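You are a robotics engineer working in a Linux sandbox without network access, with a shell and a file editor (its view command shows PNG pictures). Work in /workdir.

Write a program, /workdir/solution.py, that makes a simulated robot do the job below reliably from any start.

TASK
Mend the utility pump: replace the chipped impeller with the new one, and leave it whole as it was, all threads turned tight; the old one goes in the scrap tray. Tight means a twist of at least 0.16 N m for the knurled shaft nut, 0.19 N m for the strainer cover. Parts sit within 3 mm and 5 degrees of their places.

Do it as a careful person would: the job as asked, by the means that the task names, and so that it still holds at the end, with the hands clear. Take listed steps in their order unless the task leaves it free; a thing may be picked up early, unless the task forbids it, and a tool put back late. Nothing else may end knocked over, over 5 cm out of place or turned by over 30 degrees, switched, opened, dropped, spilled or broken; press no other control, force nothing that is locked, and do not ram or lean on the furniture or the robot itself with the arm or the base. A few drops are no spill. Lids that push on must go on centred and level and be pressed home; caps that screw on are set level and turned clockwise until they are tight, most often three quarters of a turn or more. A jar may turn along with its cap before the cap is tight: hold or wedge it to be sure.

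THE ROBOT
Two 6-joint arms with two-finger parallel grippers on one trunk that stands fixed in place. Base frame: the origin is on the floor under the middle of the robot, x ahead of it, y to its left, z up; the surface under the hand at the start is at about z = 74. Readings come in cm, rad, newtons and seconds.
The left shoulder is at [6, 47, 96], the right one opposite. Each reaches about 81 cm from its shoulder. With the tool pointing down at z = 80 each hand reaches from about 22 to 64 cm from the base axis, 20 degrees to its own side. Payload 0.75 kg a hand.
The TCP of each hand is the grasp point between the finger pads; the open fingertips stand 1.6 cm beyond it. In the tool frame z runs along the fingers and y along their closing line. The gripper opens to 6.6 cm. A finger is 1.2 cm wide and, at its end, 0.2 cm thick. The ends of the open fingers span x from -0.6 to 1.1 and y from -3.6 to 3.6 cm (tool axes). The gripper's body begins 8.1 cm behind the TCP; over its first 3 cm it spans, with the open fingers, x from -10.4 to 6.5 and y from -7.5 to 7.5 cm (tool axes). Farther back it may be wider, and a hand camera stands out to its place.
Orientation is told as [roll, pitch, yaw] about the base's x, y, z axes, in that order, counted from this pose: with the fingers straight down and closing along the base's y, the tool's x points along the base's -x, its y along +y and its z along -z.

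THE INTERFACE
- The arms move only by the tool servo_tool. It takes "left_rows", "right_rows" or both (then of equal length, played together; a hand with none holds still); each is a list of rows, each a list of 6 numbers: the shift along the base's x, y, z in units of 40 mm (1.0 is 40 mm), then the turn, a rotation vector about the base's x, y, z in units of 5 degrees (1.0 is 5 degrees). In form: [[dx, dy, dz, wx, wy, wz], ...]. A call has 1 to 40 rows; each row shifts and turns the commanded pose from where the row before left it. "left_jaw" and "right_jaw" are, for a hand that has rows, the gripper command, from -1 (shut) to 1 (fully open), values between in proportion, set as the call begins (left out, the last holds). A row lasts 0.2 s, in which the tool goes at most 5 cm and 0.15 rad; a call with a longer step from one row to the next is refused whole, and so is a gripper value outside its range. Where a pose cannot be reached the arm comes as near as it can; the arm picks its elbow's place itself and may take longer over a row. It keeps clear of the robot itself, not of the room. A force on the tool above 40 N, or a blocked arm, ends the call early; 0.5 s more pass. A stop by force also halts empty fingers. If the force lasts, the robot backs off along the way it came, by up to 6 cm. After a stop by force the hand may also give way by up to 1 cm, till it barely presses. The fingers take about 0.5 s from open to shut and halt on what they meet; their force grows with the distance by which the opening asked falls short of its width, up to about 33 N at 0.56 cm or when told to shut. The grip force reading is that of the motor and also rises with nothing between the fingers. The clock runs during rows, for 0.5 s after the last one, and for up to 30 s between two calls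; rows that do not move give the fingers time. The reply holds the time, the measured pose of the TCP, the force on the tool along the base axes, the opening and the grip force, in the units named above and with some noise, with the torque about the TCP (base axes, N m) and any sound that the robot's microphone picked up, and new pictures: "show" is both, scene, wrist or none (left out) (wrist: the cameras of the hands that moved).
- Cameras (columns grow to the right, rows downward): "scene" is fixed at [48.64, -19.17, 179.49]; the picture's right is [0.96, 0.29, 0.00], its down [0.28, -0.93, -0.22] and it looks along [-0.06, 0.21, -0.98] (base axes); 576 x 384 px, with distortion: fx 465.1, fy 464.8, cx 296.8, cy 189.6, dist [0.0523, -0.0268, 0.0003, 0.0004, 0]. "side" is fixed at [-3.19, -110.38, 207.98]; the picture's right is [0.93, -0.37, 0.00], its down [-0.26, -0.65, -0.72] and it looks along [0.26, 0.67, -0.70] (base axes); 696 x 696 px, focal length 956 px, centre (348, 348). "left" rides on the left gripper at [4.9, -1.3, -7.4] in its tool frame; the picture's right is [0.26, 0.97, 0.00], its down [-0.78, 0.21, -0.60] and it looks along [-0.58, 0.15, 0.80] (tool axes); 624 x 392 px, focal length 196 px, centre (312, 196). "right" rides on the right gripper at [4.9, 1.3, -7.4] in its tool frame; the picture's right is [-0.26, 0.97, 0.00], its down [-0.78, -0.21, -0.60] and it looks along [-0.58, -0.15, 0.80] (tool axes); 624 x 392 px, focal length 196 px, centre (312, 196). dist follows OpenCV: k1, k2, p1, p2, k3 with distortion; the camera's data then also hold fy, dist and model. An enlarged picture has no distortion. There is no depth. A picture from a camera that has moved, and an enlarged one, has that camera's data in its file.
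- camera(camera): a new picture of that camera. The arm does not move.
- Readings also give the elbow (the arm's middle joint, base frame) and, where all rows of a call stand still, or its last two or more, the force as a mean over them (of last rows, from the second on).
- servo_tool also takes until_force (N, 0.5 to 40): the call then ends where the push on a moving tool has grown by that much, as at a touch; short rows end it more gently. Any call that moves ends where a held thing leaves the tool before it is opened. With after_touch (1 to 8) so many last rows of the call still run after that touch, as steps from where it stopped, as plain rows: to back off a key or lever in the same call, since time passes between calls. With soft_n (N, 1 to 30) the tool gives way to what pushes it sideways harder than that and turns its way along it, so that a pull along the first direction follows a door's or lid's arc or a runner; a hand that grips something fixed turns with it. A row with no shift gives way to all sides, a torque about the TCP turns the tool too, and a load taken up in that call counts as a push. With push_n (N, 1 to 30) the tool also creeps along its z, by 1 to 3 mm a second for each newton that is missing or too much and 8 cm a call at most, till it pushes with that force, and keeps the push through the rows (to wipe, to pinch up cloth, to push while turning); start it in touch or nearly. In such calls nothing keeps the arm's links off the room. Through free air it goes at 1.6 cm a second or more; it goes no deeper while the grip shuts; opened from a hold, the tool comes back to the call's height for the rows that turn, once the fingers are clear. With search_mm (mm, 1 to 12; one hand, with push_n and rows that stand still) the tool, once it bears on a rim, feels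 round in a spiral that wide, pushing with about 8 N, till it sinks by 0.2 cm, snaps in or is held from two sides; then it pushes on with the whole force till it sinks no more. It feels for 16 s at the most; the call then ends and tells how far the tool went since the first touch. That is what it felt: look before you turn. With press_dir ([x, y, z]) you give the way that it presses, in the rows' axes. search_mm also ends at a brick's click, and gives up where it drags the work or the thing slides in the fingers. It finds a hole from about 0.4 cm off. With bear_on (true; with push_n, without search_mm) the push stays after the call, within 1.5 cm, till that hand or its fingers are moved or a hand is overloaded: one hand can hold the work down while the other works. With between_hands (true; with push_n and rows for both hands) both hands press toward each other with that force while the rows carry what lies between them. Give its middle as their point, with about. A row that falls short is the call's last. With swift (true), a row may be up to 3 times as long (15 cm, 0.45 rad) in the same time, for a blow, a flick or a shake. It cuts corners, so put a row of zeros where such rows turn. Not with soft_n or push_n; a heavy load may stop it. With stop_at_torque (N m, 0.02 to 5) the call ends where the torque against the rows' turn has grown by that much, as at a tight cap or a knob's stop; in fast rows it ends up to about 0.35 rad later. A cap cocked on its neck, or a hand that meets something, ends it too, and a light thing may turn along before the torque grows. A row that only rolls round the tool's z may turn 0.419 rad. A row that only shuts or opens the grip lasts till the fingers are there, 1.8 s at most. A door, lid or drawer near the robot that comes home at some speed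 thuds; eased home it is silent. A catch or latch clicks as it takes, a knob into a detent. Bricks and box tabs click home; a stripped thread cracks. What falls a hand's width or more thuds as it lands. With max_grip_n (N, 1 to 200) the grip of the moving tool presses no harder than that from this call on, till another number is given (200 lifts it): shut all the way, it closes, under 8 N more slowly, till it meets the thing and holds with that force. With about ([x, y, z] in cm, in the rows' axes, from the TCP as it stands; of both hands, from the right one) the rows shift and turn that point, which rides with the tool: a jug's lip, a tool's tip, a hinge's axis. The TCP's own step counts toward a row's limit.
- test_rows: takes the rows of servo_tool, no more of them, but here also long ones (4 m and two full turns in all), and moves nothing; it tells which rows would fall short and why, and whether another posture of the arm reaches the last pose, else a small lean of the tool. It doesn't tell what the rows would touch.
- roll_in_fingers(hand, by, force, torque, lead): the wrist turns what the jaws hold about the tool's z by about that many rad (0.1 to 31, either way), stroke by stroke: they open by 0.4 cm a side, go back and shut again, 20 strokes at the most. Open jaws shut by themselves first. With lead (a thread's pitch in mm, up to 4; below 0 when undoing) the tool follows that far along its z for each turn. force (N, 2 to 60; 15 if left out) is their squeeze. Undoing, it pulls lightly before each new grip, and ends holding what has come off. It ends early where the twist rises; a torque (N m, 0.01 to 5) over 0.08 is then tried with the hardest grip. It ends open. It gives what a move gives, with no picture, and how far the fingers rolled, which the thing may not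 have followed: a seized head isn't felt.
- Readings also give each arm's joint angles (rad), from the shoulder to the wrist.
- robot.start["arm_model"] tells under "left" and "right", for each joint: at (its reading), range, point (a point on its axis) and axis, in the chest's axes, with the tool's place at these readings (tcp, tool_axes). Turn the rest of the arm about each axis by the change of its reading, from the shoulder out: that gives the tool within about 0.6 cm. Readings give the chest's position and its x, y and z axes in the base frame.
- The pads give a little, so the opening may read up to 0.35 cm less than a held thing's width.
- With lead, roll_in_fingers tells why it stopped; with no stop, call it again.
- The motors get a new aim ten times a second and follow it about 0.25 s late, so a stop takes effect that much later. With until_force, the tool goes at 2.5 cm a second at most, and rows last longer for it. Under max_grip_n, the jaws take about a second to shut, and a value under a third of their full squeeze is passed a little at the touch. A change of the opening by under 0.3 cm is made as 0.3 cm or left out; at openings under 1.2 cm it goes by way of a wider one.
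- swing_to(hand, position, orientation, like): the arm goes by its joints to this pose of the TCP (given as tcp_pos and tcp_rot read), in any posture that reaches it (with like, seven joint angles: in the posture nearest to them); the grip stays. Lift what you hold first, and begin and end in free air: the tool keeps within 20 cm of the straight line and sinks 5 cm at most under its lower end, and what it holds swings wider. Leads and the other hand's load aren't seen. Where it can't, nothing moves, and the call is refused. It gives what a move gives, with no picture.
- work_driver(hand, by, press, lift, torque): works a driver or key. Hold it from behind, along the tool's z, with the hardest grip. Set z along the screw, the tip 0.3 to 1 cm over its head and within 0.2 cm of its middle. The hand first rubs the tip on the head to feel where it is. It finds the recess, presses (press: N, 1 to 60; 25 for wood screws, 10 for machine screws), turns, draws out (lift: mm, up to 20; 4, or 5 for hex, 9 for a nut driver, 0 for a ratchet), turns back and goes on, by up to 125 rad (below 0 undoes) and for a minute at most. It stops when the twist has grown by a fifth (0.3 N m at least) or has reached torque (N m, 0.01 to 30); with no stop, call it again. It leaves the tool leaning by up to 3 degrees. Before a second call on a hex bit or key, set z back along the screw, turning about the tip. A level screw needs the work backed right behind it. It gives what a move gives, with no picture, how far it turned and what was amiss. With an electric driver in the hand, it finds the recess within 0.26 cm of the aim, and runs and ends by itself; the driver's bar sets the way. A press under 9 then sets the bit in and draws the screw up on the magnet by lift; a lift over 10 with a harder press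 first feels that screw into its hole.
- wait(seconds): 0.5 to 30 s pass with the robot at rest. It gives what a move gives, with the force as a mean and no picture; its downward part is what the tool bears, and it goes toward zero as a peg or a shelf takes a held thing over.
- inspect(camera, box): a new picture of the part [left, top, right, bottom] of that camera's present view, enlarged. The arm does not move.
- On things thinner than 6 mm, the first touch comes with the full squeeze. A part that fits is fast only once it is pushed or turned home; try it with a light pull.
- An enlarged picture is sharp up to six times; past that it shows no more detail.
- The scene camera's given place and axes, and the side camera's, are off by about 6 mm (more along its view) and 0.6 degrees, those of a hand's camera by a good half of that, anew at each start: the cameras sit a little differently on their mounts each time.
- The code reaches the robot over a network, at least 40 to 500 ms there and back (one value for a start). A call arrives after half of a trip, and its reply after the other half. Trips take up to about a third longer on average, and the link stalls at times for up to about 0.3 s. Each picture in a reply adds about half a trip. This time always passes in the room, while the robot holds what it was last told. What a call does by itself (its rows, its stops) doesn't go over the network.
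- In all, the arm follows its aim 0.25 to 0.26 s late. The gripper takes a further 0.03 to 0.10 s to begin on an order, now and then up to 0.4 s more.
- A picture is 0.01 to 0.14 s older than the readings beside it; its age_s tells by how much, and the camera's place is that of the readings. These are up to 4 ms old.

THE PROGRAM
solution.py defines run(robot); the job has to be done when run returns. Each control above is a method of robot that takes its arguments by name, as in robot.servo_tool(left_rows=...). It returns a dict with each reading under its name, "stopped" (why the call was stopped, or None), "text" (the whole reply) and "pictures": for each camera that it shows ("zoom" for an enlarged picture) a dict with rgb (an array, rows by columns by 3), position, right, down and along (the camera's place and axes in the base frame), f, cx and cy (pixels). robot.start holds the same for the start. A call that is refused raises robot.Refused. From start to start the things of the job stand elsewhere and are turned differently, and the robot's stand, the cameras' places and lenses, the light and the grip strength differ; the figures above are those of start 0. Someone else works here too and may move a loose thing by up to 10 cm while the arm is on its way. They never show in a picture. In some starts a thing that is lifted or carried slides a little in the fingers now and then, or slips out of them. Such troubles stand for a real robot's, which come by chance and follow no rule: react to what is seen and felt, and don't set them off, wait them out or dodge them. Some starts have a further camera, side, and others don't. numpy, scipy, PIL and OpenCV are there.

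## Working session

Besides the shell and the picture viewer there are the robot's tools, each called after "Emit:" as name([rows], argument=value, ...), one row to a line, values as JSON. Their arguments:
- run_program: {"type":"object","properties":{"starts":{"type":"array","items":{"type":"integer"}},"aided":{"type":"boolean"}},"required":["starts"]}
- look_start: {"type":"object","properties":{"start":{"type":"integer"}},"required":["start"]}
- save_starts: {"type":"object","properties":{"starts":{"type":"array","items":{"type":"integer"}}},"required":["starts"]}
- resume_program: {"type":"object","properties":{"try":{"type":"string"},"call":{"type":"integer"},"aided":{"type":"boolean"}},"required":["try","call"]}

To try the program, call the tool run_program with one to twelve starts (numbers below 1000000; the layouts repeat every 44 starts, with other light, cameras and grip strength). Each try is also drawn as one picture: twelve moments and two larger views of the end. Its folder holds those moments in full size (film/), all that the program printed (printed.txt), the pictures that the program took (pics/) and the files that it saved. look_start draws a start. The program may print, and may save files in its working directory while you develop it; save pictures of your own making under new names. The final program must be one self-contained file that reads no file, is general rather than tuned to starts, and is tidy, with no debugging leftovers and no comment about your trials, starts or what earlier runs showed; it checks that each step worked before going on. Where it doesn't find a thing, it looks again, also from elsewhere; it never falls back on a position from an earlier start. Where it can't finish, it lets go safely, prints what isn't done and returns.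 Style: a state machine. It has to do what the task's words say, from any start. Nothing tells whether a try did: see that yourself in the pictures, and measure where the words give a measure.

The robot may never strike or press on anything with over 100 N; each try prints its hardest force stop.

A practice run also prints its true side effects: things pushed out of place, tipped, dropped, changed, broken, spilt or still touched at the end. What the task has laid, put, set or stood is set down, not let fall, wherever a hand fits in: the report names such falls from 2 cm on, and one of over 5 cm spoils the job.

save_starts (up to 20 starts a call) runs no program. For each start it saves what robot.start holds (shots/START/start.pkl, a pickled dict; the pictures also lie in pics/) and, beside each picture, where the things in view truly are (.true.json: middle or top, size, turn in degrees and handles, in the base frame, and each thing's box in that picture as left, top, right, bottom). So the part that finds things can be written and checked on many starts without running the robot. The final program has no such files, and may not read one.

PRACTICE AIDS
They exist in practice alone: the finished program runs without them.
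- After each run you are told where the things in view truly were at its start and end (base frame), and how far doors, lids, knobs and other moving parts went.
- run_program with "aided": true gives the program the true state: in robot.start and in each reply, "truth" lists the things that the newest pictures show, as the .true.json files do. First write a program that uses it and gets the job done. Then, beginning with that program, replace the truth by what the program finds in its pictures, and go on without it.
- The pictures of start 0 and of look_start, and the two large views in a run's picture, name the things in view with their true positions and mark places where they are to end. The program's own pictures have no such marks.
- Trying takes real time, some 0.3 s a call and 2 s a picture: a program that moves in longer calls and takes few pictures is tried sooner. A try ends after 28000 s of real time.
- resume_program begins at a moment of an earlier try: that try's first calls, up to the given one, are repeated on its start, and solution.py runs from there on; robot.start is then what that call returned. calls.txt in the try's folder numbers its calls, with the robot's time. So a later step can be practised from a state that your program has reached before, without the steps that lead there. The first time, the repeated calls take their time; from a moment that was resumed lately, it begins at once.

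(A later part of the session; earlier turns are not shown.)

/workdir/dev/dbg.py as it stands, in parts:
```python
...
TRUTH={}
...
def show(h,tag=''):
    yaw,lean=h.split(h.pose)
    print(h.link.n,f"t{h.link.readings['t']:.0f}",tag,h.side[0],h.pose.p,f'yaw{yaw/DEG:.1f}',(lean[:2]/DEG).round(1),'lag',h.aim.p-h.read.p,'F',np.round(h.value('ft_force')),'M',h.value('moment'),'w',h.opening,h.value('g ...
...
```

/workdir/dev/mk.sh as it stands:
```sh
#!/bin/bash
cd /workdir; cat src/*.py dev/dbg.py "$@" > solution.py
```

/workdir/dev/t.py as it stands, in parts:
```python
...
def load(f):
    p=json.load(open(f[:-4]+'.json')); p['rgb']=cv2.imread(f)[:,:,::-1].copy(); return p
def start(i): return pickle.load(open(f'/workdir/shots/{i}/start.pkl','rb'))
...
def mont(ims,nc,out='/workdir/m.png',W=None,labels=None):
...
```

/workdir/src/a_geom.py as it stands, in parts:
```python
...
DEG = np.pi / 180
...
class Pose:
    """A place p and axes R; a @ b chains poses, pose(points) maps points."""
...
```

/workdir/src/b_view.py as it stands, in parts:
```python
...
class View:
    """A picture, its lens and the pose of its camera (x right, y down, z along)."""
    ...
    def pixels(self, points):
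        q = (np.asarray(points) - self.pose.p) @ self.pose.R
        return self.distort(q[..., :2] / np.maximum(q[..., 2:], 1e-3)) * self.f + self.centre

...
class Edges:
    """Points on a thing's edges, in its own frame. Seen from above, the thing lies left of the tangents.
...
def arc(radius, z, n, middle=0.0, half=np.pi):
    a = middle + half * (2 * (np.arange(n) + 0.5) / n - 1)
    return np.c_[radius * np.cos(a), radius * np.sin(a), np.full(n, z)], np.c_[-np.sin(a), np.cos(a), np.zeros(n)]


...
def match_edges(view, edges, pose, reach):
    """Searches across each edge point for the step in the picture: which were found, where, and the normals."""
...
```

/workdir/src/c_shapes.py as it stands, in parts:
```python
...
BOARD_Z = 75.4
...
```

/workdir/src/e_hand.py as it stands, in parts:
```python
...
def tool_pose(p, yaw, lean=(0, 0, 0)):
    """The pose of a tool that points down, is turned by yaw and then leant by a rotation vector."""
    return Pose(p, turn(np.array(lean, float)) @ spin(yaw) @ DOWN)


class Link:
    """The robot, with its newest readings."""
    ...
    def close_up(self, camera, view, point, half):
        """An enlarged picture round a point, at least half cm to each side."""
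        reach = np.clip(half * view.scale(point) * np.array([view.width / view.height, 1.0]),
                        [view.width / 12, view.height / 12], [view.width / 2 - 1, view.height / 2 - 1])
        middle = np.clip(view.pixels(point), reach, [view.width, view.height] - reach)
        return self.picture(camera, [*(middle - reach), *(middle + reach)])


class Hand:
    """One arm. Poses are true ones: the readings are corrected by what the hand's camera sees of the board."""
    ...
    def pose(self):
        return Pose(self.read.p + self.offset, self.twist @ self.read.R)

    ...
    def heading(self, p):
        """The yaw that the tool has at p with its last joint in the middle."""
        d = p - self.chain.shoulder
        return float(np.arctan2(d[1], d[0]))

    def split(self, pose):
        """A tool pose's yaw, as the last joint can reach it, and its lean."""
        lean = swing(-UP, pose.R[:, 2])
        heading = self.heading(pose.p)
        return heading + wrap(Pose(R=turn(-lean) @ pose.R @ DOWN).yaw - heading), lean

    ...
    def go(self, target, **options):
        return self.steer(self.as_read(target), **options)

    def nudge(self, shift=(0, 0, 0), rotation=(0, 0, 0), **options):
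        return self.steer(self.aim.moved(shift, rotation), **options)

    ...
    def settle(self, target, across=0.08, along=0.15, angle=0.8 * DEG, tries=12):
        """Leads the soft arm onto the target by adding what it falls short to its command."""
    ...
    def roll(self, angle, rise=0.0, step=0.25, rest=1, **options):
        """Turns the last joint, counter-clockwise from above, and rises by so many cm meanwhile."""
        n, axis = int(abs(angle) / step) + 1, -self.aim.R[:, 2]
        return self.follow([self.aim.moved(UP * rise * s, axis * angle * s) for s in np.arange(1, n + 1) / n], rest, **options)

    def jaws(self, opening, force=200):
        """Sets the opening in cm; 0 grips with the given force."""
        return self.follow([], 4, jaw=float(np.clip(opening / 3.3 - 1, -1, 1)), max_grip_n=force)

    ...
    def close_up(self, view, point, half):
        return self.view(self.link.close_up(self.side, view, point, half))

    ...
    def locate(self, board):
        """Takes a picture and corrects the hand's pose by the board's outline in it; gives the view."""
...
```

View /workdir/m.png

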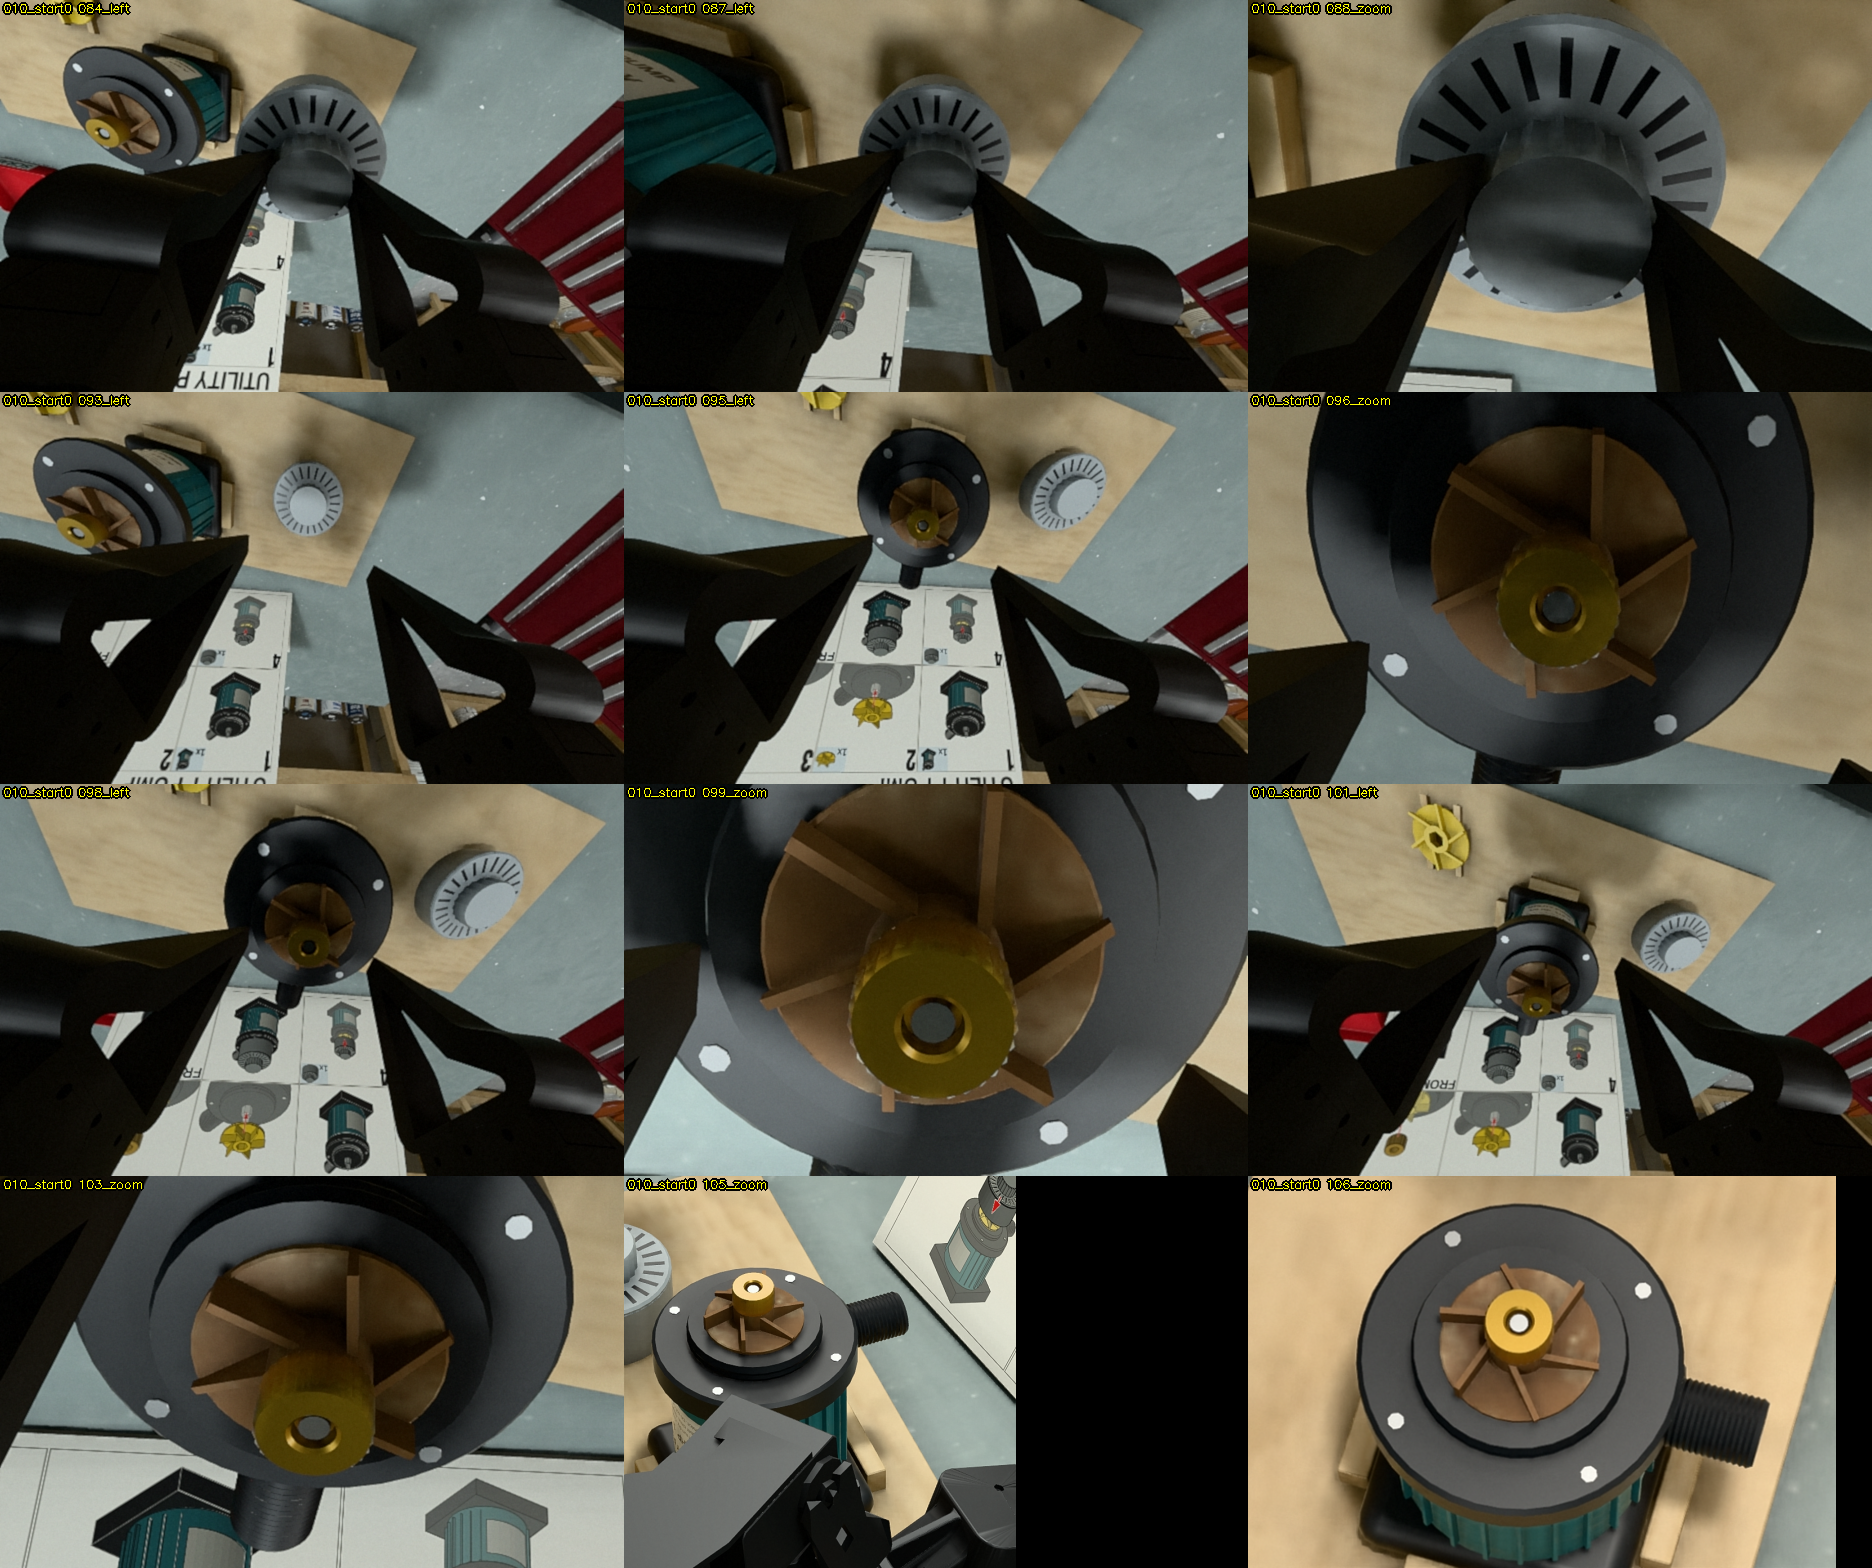

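```bash
cd /workdir/dev; cat >> t.py <<'E'
def views(run):
    d=f'/workdir/runs/{run}/'; L=pickle.load(open(d+'log.pkl','rb'))
    fs=[f for f in sorted(glob.glob(d+'pics/*.png')) if '/000_' not in f]; E=[e for e in L if e['pics']]
    out={}
    for e,f in zip(E,fs[len(fs)-len(E):]):
        v=View(load(f),Pose(*e['vpose']) if 'vpose' in e else None); v.e=e; v.picture=load(f); out[f.split('/')[-1][:3]]=v
    return out
def ortho(v,c,half,step=0.02,gamma=0.7):
    s=np.arange(-half,half+step/2,step); g=np.stack(np.broadcast_arrays(s[None,:],-s[:,None],0.0),-1)+c
    u=(v.pixels(g)-0.5).astype(np.float32)
    im=cv2.remap(((v.rgb[:,:,::-1]/255)**gamma*255).astype(np.uint8),u[...,0],u[...,1],cv2.INTER_CUBIC)
    n=len(s)//2
    for k in range(-int(half),int(half)+1):
        for l in range(-int(half),int(half)+1): cv2.drawMarker(im,(n+int(round(k/step)),n+int(round(l/step))),(255,255,0),cv2.MARKER_CROSS,5)
    return im
E
cat > a10.py <<'E'
from t import *
from scipy.optimize import least_squares
V=views('010_start0')
def tri(obs):
    return least_squares(lambda p:np.concatenate([V[k].pixels(p)-u for k,u in obs]),[38,10,88]).x
for obs in ([('096',(1762-1248,431-392)),('099',(1205-624,787-784)),('103',(518,1227-1176))],[('096',(1395-1248,665-392)),('099',(714-624,1058-784)),('103',(157,1408-1176))],[('096',(1665-1248,723-392)),('099',(1053-624,1132-784)),('103',(431,1454-1176))],[('096',(1558-1248,606-392)),('099',(934-624,1021-784)),('103',(315,1428-1176))]):
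    print(tri(obs))
def fitc(r,z,ch,sg,keys,least):
    x=np.array([38.4,9.9,r,z])
    for reach in(10,5,3):
        O=[]
        for k in keys:
            v=V[k]; e=Edges(*arc(x[2],x[3],120),ch,sg,least); ok,at,n=match_edges(v,e,Pose([x[0],x[1],0]),reach); O.append((v,ok,at,n))
        o=least_squares(lambda x:np.concatenate([((v.pixels(arc(x[2],x[3],120)[0]+[x[0],x[1],0])-at)*n).sum(1)[ok] for v,ok,at,n in O]),x,loss='cauchy',f_scale=0.7); x=o.x
    print(ch,x,np.median(abs(o.fun)),len(o.fun))
ks=['096','099','103']
fitc(2.5,88.4,'warm',1,ks,0.03); fitc(3.6,88.0,'light',0,ks,3); fitc(5.6,87.2,'light',-1,ks,10); fitc(1.1,90.7,'yellow',1,ks,0.05); fitc(0.45,90.7,'light',0,ks,5)
mont([ortho(V['096'],[38.4,9.9,89.5],3.2,0.01),ortho(V['103'],[38.4,9.9,89.5],3.2,0.01),ortho(V['099'],[38.4,9.9,90.7],1.6,0.005)],3)
E
python3 a10.py
cat > e8.py <<'E'
def setup(robot,mount):
    link=Link(robot); robot.start['arm_model']=pickle.load(open('/workdir/shots/0/start.pkl','rb'))['arm_model'] if 'arm_model' not in robot.start else robot.start['arm_model']
    L,R=Hand(link,'left'),Hand(link,'right'); L.mount=Pose(mount,L.mount.R)
    return link,L,R
@dev
def run(robot):
    link,h,R=setup(robot,[5.09,-1.24,-7.56])
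    board=Pose([36.5,10,BOARD_Z]); ax=np.array([38.4,9.9,0]); at=lambda z,yaw: tool_pose([ax[0],ax[1],z],yaw)
    h.go(at(98,0)); h.locate(board); y0=h.heading(ax)-2.75
    h.go(at(96,y0),jaw=0.1); h.locate(board); h.settle(at(93.5,y0),0.15,0.3)
    z=91.35
    for k in range(4):
        h.nudge([0,0,z-h.pose.p[2]],step=0.4); v=h.locate(board); h.settle(at(z,y0),0.1,0.15,1*DEG); show(h,'set')
        h.jaws(0); show(h,'grip'); h.close_up(v,np.r_[ax[:2],90],2.5)
        for i in range(4):
            h.roll(1.37,0.15*1.37/6.28); show(h); print('    ',TRUTH.get('knurled shaft nut'),TRUTH.get('chipped impeller',{}).get('yaw'))
        z0=h.pose.p[2]
        h.nudge([0,0,1.2],step=0.3); show(h,'pull'); up=h.pose.p[2]-z0
        if up>0.45: break
        h.nudge([0,0,-0.9],step=0.3); h.jaws(3.6); h.nudge([0,0,1.5]); z+=0.13; h.roll(-5.48)
    h.nudge([0,0,3],step=0.5); show(h); v=h.locate(board); h.close_up(v,np.r_[ax[:2],91],4)
    T=tool_pose(board([-6,9,19]),h.split(h.pose)[0]); h.go(T); h.go(tool_pose(T.p,0)); h.locate(board)
    h.go(tool_pose(board([-6,9,4]),0)); v=h.locate(board); show(h); h.close_up(v,h.pose([0,0,1]),2.5)
    h.nudge([0,0,-3.5],step=0.25,until_force=4); show(h,'down'); h.jaws(4); show(h); h.nudge([0,0,4]); v=h.locate(board); h.close_up(v,board([-6,9,0.6]),2.5); h.nudge([0,0,14],jaw=1)
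    h.go(at(94,0)); v=h.locate(board); h.close_up(v,np.r_[ax[:2],89],3)
E
cd ..; dev/mk.sh dev/e8.py
```

```text
[35.052 13.377 87.328]
[41.678  6.658 87.553]
[41.738 13.384 87.371]
[38.317  9.986 90.75 ]
warm [38.226 10.016  2.593 88.708] 1.007516238534628 121
light [38.391  9.956  3.595 88.245] 0.8636677875974417 155
light [38.308  9.986  5.477 87.358] 0.26015146621896534 126
yellow [38.303  9.951  1.121 90.917] 0.5495991555897752 149
light [38.386  9.92   0.43  90.779] 0.5132690389928753 265
```

Emit:
resume_program(try="010_start0", call=86, aided=true)

```text
start 0: the program ran to its end; ended at 280 s after 94 calls; force stops 0; side effects: none; picture: runs/011_start0/film.png
truly, at the start (base frame, cm): new impeller middle [31.0, -2.5, 76.9], turned -90.0 degrees; strainer cover middle [38.5, 10.0, 90.3], turned -90.0 degrees; scrap tray inside top [63.9, -21.5, 74.4], turned -91.0 degrees; utility pump middle [40.0, 10.0, 83.0], turned -90.0 degrees; pump repair board middle [36.5, 10.0, 75.5], turned -90.0 degrees; leaflet middle [65.4, 8.5, 87.3], turned -80.0 degrees
truly, at the end (base frame, cm): new impeller middle [31.0, -2.5, 76.9], turned -90.0 degrees; knurled shaft nut middle [38.5, 10.0, 90.6], turned 90.0 degrees; strainer cover middle [34.7, 26.4, 78.5], turned -167.0 degrees; chipped impeller middle [38.5, 10.0, 88.9], turned -88.0 degrees; scrap tray inside top [63.9, -21.5, 74.4], turned -91.0 degrees; utility pump middle [40.0, 10.0, 83.0], turned -88.0 degrees; pump repair board middle [36.5, 10.0, 75.5], turned -90.0 degrees; leaflet middle [65.4, 8.5, 87.3], turned -80.0 degrees; scrap tray middle [63.9, -21.5, 75.3], turned -91.0 degrees
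] lag [-0.04 -0.84  0.03] F [-5.  8. -1.] M [-0.04, -0.06, -0.17] w 2.15 32.7 
     {'name': 'knurled shaft nut', 'centre': [38.5, 10.0, 90.5], 'size': [2.3, 2.2, 1.2], 'yaw': 135.0, 'tilt': 0, 'foot_top_z': [89.9, 91.1]} -89.0
56 t216 pull l [38.47 10.04 91.68] yaw107.6 [ 1.1 -0.4] lag [ 0.   -0.85  1.21] F [ -4.   7. -12.] M [-0.26, -0.15, -0.06] w 2.15 32.6 
65 t232 set l [38.31  9.89 91.65] yaw-206.6 [0.5 0.6] lag [-0.03 -0.73  0.84] F [ 1. -1. -3.] M [0.04, 0.04, 0.11] w 3.63 0.1 
66 t234 grip l [38.44 10.01 91.64] yaw-206.4 [0.5 0.5] lag [-0.16 -0.85  0.85] F [ 2. -4.  0.] M [0.16, 0.07, 0.15] w 2.18 32.9 
68 t236  l [38.48  9.89 91.68] yaw-128.5 [-0.9  1.1] lag [-0.2  -0.73  0.84] F [ 8. -7.  0.] M [0.04, -0.17, -0.14] w 2.18 32.9 
     {'name': 'knurled shaft nut', 'centre': [38.5, 10.0, 90.5], 'size': [2.3, 2.2, 1.2], 'yaw': -146.0, 'tilt': 0, 'foot_top_z': [89.9, 91.1]} -89.0
69 t238  l [38.6   9.91 91.71] yaw-49.9 [-2.3 -0.2] lag [-0.32 -0.75  0.84] F [ 9. -8.  0.] M [0.12, 0.15, -0.1] w 2.18 33.2 
     {'name': 'knurled shaft nut', 'centre': [38.5, 10.0, 90.5], 'size': [2.3, 2.2, 1.2], 'yaw': -68.0, 'tilt': 0, 'foot_top_z': [89.9, 91.1]} -89.0
70 t240  l [38.57 10.04 91.77] yaw28.9 [-1.3 -1.6] lag [-0.29 -0.88  0.82] F [-1.  3. -7.] M [0.01, -0.11, -0.12] w 2.18 32.5 
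     {'name': 'knurled shaft nut', 'centre': [38.5, 10.0, 90.6], 'size': [2.3, 2.2, 1.2], 'yaw': 11.0, 'tilt': 0, 'foot_top_z': [90.0, 91.2]} -89.0
71 t242  l [38.46 10.07 91.83] yaw107.2 [ 0.2 -0.8] lag [-0.18 -0.91  0.79] F [-1.  3. -7.] M [0.07, 0.02, -0.15] w 2.18 32.7 
     {'name': 'knurled shaft nut', 'centre': [38.5, 10.0, 90.6], 'size': [2.3, 2.2, 1.2], 'yaw': 90.0, 'tilt': 0, 'foot_top_z': [90.0, 91.2]} -88.0
72 t244 pull l [38.33 10.18 92.24] yaw107.5 [ 0.9 -0.2] lag [-0.05 -1.02  1.58] F [ -6.  11. -18.] M [-0.21, -0.2, -0.15] w 2.18 33.0 
77 t256  l [38.39  9.78 96.9 ] yaw-206.0 [0.1 0.4] lag [-0.11 -0.62  0.52] F [-1.  3. -3.] M [-0.1, -0.11, 0.09] w 3.59 0.0 
84 t268  l [30.62 19.49 80.54] yaw0.5 [-0.2 -1.5] lag [-0.12 -0.47 -1.13] F [ 1. -1.  4.] M [0.1, 0.1, -0.02] w 3.59 0.0 
86 t272 down l [30.61 19.38 76.99] yaw0.5 [-0.2 -1.5] lag [0. 0. 0.] F [0. 1. 1.] M [0.0, 0.03, -0.05] w 3.59 0.2 stopped in row 17 (left hand): the force on the tool changed by as much as was asked; the commanded pose now lies on the row's line, as far along as the tool got
87 t274  l [30.61 19.35 77.  ] yaw0.5 [-0.2 -1.6] lag [ 0.    0.03 -0.01] F [0. 0. 1.] M [0.01, 0.02, 0.0] w 4.0 0.1
```

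View /workdir/m.png

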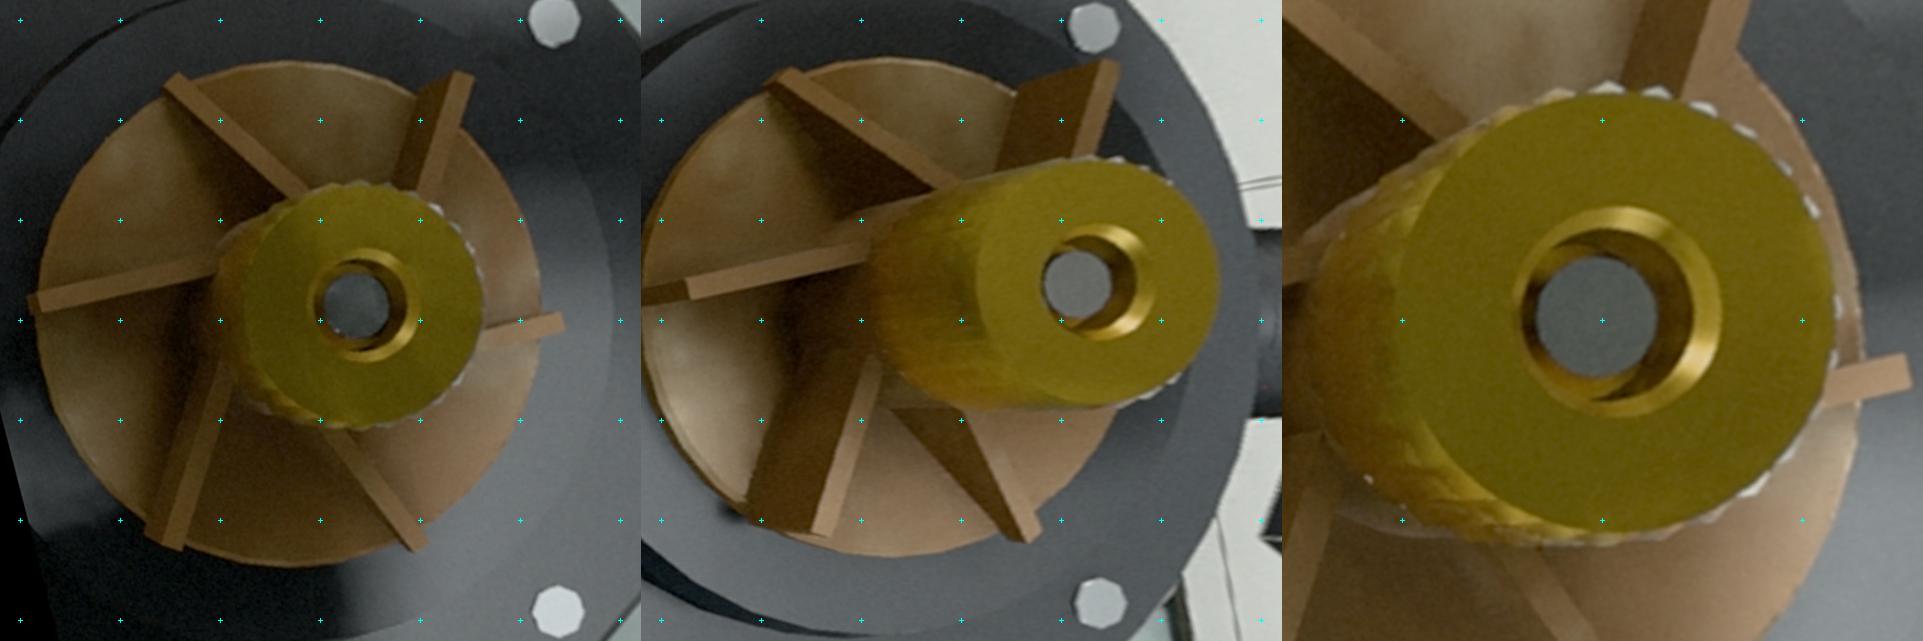

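```bash
cd /workdir; ls; ls src dev runs; wc -l src/*.py dev/*.py
```

```text
dev
m.png
ov.png
ov.py
pics
runs
shots
solution.py
src
start0
dev:
a1.py
a10.py
a2.py
a3.py
a4.py
a5.py
a6.py
a7.py
a8.py
a9.py
an.py
dbg.py
e1.py
e2.py
e3.py
e4.py
e5.py
e6.py
e7.py
e8.py
mk.sh
mont.py
t.py
xlib.py

runs:
002_start0
003_start0
004_start0
005_start0
006_start0
006_start12
006_start5
007_start0
007_start5
008_start0
009_start0
009_start4
009_start5
010_start0
011_start0

src:
a_geom.py
b_view.py
c_shapes.py
e_hand.py
  105 src/a_geom.py
  197 src/b_view.py
   64 src/c_shapes.py
  152 src/e_hand.py
   36 dev/a1.py
   18 dev/a10.py
   35 dev/a2.py
   15 dev/a3.py
   35 dev/a4.py
    9 dev/a5.py
   14 dev/a6.py
   20 dev/a7.py
   15 dev/a8.py
   30 dev/a9.py
   34 dev/an.py
   31 dev/dbg.py
   22 dev/e1.py
   25 dev/e2.py
   18 dev/e3.py
   14 dev/e4.py
   20 dev/e5.py
   15 dev/e6.py
   30 dev/e7.py
   25 dev/e8.py
   11 dev/mont.py
   46 dev/t.py
   61 dev/xlib.py
 1097 total
```

```bash
cd /workdir; cat src/a_geom.py src/b_view.py
```

```text
import itertools

import cv2
import numpy as np
from scipy.ndimage import map_coordinates
from scipy.spatial.transform import Rotation

UP = np.array([0.0, 0.0, 1.0])
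DOWN = np.diag([-1.0, 1.0, -1.0])           # tool axes with the fingers straight down
DEG = np.pi / 180


# ---------------------------------------------------------------- geometry

def turn(vector):
    return Rotation.from_rotvec(vector).as_matrix()


def spin(angle):
    return turn(UP * angle)


def rotvec(R):
    return Rotation.from_matrix(R).as_rotvec()


def unit(v):
    return v / np.linalg.norm(v, axis=-1, keepdims=True)


def size(v):
    return float(np.linalg.norm(v))


def wrap(angle, period=2 * np.pi):
    return (angle + period / 2) % period - period / 2


def swing(a, b):
    """The rotation vector that takes direction a to direction b by the shortest way."""
    axis = np.cross(a, b)
    return axis / max(size(axis), 1e-12) * np.arctan2(size(axis), a @ b)


class Pose:
    """A place p and axes R; a @ b chains poses, pose(points) maps points."""

    def __init__(self, p=(0, 0, 0), R=np.eye(3)):
        self.p, self.R = np.array(p, float), np.array(R, float)

    def __matmul__(self, other):
        return Pose(self(other.p), self.R @ other.R)

    def __call__(self, points):
        return np.asarray(points, float) @ self.R.T + self.p

    def inv(self):
        return Pose(-self.R.T @ self.p, self.R.T)

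    def moved(self, shift=(0, 0, 0), rotation=(0, 0, 0), pivot=None):
        Q = turn(np.array(rotation, float))
        pivot = self.p if pivot is None else pivot
        return Pose(pivot + Q @ (self.p - pivot) + shift, Q @ self.R)

    def raised(self, dz):
        return self.moved(UP * dz)

    @property
    def yaw(self):
        return float(np.arctan2(self.R[1, 0] - self.R[0, 1], self.R[0, 0] + self.R[1, 1]))

    @property
    def tilt(self):
        return float(np.arccos(np.clip(self.R[2, 2], -1, 1)))


class Chain:
    """Forward and inverse kinematics of one arm, from the robot's own arm model."""
    JOINTS = [0, 1, 3, 4, 5, 6]

    def __init__(self, start, side):
        model = start["arm_model"][side]
        chest = Pose(start["chest position"], np.array(start["chest axes"]).T)
        self.axes = unit(np.array(model["axis"])[self.JOINTS] @ chest.R.T)
        self.points = chest(np.array(model["point"])[self.JOINTS])
        self.zero = np.array(model["at"])[self.JOINTS]
        self.low, self.high = np.array(model["range"])[self.JOINTS].T
        self.tool = chest @ Pose(model["tcp"], turn(rotvec(np.array(model["tool_axes"]).T)))
        self.shoulder = self.points[1]
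        self.span = size(self.points[2] - self.points[1]) + size(self.points[4] - self.points[2])
        self.hand_length = size(self.tool.p - self.points[4])

    def forward(self, q):
        T, axes, points = Pose(), [], []
        for a, p, Q in zip(self.axes, self.points, turn(self.axes * (q - self.zero)[:, None])):
            axes.append(T.R @ a)
            points.append(T(p))
            T = T @ Pose(p - Q @ p, Q)
        T = T @ self.tool
        return T, np.r_[np.cross(axes, T.p - points).T, np.array(axes).T]

    def slack(self, pose):
        """How many cm of reach the arm has to spare at this tool pose."""
        return self.span - size(pose.p - self.hand_length * pose.R[:, 2] - self.shoulder)


# ---------------------------------------------------------------- pictures and edge fitting

class View:
    """A picture, its lens and the pose of its camera (x right, y down, z along)."""

    def __init__(self, picture, pose=None):
        self.rgb = np.asarray(picture["rgb"], np.float32)
        self.height, self.width = self.rgb.shape[:2]
        self.f = np.array([picture["f"], picture.get("fy", picture["f"])])
        self.centre = np.array([picture["cx"], picture["cy"]])
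        self.dist = picture.get("dist")
        axes = np.array([picture["right"], picture["down"], picture["along"]]).T
        self.pose = pose or Pose(picture["position"], turn(rotvec(axes)))
        self.cache = {}

    def distort(self, xy):
        if self.dist is None:
            return xy
        k1, k2, p1, p2, k3 = self.dist
        x, y = xy[..., 0], xy[..., 1]
        r2 = np.minimum(x * x + y * y, 2.0)
        k = 1 + r2 * (k1 + r2 * (k2 + r2 * k3))
        return np.stack([x * k + 2 * p1 * x * y + p2 * (r2 + 2 * x * x),
                         y * k + 2 * p2 * x * y + p1 * (r2 + 2 * y * y)], -1)

    def pixels(self, points):
        q = (np.asarray(points) - self.pose.p) @ self.pose.R
        return self.distort(q[..., :2] / np.maximum(q[..., 2:], 1e-3)) * self.f + self.centre

    def on_plane(self, pixels, z):
        """Where the rays through these pixels meet the level plane at height z."""
        seen = (np.asarray(pixels, float) - self.centre) / self.f
        xy = seen
        for _ in range(6):
            xy = xy + seen - self.distort(xy)
        rays = np.concatenate([xy, np.ones_like(xy[..., :1])], -1) @ self.pose.R.T
        return self.pose.p + rays * (z - self.pose.p[2]) / np.minimum(rays[..., 2:], -1e-3)

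    def inside(self, u, margin=2):
        return (u[..., 0] > margin) & (u[..., 0] < self.width - margin) & \
               (u[..., 1] > margin) & (u[..., 1] < self.height - margin)

    def scale(self, point):
        """Pixels to a cm at this point."""
        return self.f[0] / max((point - self.pose.p) @ self.pose.R[:, 2], 1.0)

    def channel(self, name, blur=0.7):
        if (name, blur) not in self.cache:
            r, g, b = np.moveaxis(cv2.GaussianBlur(self.rgb, (0, 0), blur), 2, 0)
            total = r + g + b
            self.cache[name, blur] = {
                "light": lambda: total / 3,
                "shade": lambda: np.log(total / 3 + 12),
                "warm": lambda: (r - b) / (total + 90),
                "yellow": lambda: ((r + g) / 2 - b) / ((r + g) / 2 + 20),
                "red": lambda: (r - np.maximum(g, b)) / (r + 30),
            }[name]()
        return self.cache[name, blur]

    def sample(self, name, u, blur=0.7):
        return map_coordinates(self.channel(name, blur), [u[..., 1] - 0.5, u[..., 0] - 0.5], order=1, mode="nearest")

    def top_down(self, name, centre, half, step, blur=0.7):
        """The channel on a level square round centre: values, which of them are in view, their places."""
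        s = np.arange(-half, half + step / 2, step)
        grid = np.stack(np.broadcast_arrays(s[:, None], s[None, :], 0.0), -1) + centre
        u = self.pixels(grid)
        return self.sample(name, u, blur), self.inside(u), grid


class Edges:
    """Points on a thing's edges, in its own frame. Seen from above, the thing lies left of the tangents.

    sign is +1 where the channel is higher on the thing than beside it, -1 where lower, 0 where either may be.
    least is the smallest step in the channel that counts; lit leaves out edges that border on something dark.
    """

    def __init__(self, points, tangents, channel, sign, least, lit=False):
        self.points, self.tangents = points, tangents
        self.channel, self.sign, self.least, self.lit = channel, sign, least, lit


def line(a, b, n):
    a, b = np.array(a, float), np.array(b, float)
    return a + (b - a) * ((np.arange(n) + 0.5) / n)[:, None], np.tile(unit(b - a), (n, 1))


def arc(radius, z, n, middle=0.0, half=np.pi):
    a = middle + half * (2 * (np.arange(n) + 0.5) / n - 1)
    return np.c_[radius * np.cos(a), radius * np.sin(a), np.full(n, z)], np.c_[-np.sin(a), np.cos(a), np.zeros(n)]


def joined(parts):
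    return tuple(np.concatenate(column) for column in zip(*parts))


def project_edges(view, edges, pose):
    """The edge points in the world and in the picture, with the picture's outward normals."""
    P = pose(edges.points)
    u = view.pixels(P)
    t = view.pixels(P + 0.01 * edges.tangents @ pose.R.T) - u
    t /= np.linalg.norm(t, axis=1, keepdims=True) + 1e-9
    return P, u, np.c_[-t[:, 1], t[:, 0]]


def dark_level(view):
    return 0.27 * np.percentile(view.channel("light")[::4, ::4], 85)


def match_edges(view, edges, pose, reach):
    """Searches across each edge point for the step in the picture: which were found, where, and the normals."""
    _, u, n = project_edges(view, edges, pose)
    s = np.arange(-reach - 1.5, reach + 1.51, 0.5)
    side = np.c_[-n[:, 1], n[:, 0]]
    profile = sum(view.sample(edges.channel, u[:, None] + s[:, None] * n[:, None] + o * side[:, None])
                  for o in (-1, 0, 1)) / 3
    step, s = profile[:, :-4] - profile[:, 4:], s[2:-2]
    step = step * edges.sign if edges.sign else np.abs(step)
    k = (step * (1 - 0.4 * (s / s[-1]) ** 2)).argmax(1)
    rows = np.arange(len(u))
    for _ in range(2):
        k = np.clip(k, 1, len(s) - 2)
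        k = k - 1 + np.stack([step[rows, k + i] for i in (-1, 0, 1)]).argmax(0)
    found = (k > 0) & (k < len(s) - 1)
    k = np.clip(k, 1, len(s) - 2)
    a, b, c = (step[rows, k + i] for i in (-1, 0, 1))
    at = u + n * (s[k] + np.clip(0.25 * (a - c) / (a - 2 * b + c - 1e-9), -0.5, 0.5))[:, None]
    found &= (b > edges.least) & view.inside(at, 3)
    if edges.lit:
        found &= np.minimum(view.sample("light", at + 3 * n), view.sample("light", at - 3 * n)) > dark_level(view)
    return found, at, n


def edge_score(view, shape, poses, gap):
    """How well each of many poses lays the thing's edges on steps in the picture, blurred over gap pixels."""
    middle = poses[len(poses) // 2]
    R, p = np.array([T.R for T in poses]), np.array([T.p for T in poses])
    total, count = 0.0, 0
    for edges in shape(middle.inv()(view.pose.p)):
        u = view.pixels(np.einsum("kij,nj->kni", R, edges.points) + p[:, None])
        t = view.pixels(np.einsum("kij,nj->kni", R, edges.points + 0.01 * edges.tangents) + p[:, None]) - u
        n = np.stack([-t[..., 1], t[..., 0]], -1) / (np.linalg.norm(t, axis=-1, keepdims=True) + 1e-9)
        inner, outer = u - gap * n, u + gap * n
        step = view.sample(edges.channel, inner, gap / 2) - view.sample(edges.channel, outer, gap / 2)
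        step = step * edges.sign if edges.sign else np.abs(step)
        usable = view.inside(u)
        if edges.lit:
            usable &= np.minimum(view.sample("light", inner), view.sample("light", outer)) > dark_level(view)
        total = total + (np.tanh(step / (4 * edges.least)) * usable).sum(1)
        count += len(edges.points)
    return total / count


def best_poses(view, shape, poses, gap, keep=1):
    return [poses[i] for i in np.argsort(-edge_score(view, shape, poses, gap))[:keep]]


class Fit:
    """A fitted pose, the share and number of edge points that agree with it, and its standard errors."""

    def __init__(self, pose, shares, count, errors):
        self.pose, self.shares, self.count, self.errors = pose, shares, count, errors
        self.share = float(np.mean(shares))


def fit_edges(view, shape, pose, sigma, reaches, prior=None, pivot=None, noise=0.5):
    """Moves a rigid thing until its edges lie on those in the picture.

    shape(eye) gives the edges as seen from that point of the thing's frame. sigma holds how far the
    pose may differ from the prior in x, y, z (cm) and about x, y, z (rad), turning about pivot.
    """
    prior = prior or pose
    pivot = prior.p if pivot is None else pivot
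    anchor = prior.inv()(pivot)
    stiffness = np.diag(1 / np.square(sigma))
    normal = stiffness
    for reach in reaches:
        groups = shape(pose.inv()(view.pose.p))
        matches = [match_edges(view, edges, pose, reach) for edges in groups]
        points, at, n = joined([(e.points[f], a[f], m[f]) for e, (f, a, m) in zip(groups, matches)])
        width = max(noise, reach / 4)
        for _ in range(5):
            P, centre = pose(points), pose(anchor)
            u = view.pixels(P)
            miss = ((at - u) * n).sum(1)
            slope = np.stack([((view.pixels(P + 0.01 * e) - u) * n).sum(1) / 0.01 for e in np.eye(3)], 1)
            A = np.c_[slope, np.cross(P - centre, slope)]
            weight = 1 / (1 + (miss / width) ** 2) ** 2 / (2 * width) ** 2
            off = np.r_[centre - pivot, rotvec(pose.R @ prior.R.T)]
            normal = A.T @ (A * weight[:, None]) + stiffness
            d = np.linalg.solve(normal, A.T @ (weight * miss) - stiffness @ off)
            pose = pose.moved(d[:3], d[3:], centre)
    agree = [f & (np.abs(((a - view.pixels(pose(e.points))) * m).sum(1)) < 2 * noise)
             for e, (f, a, m) in zip(groups, matches)]
    return Fit(pose, [a.mean() for a in agree], sum(a.sum() for a in agree), np.sqrt(np.diag(np.linalg.inv(normal))))
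```

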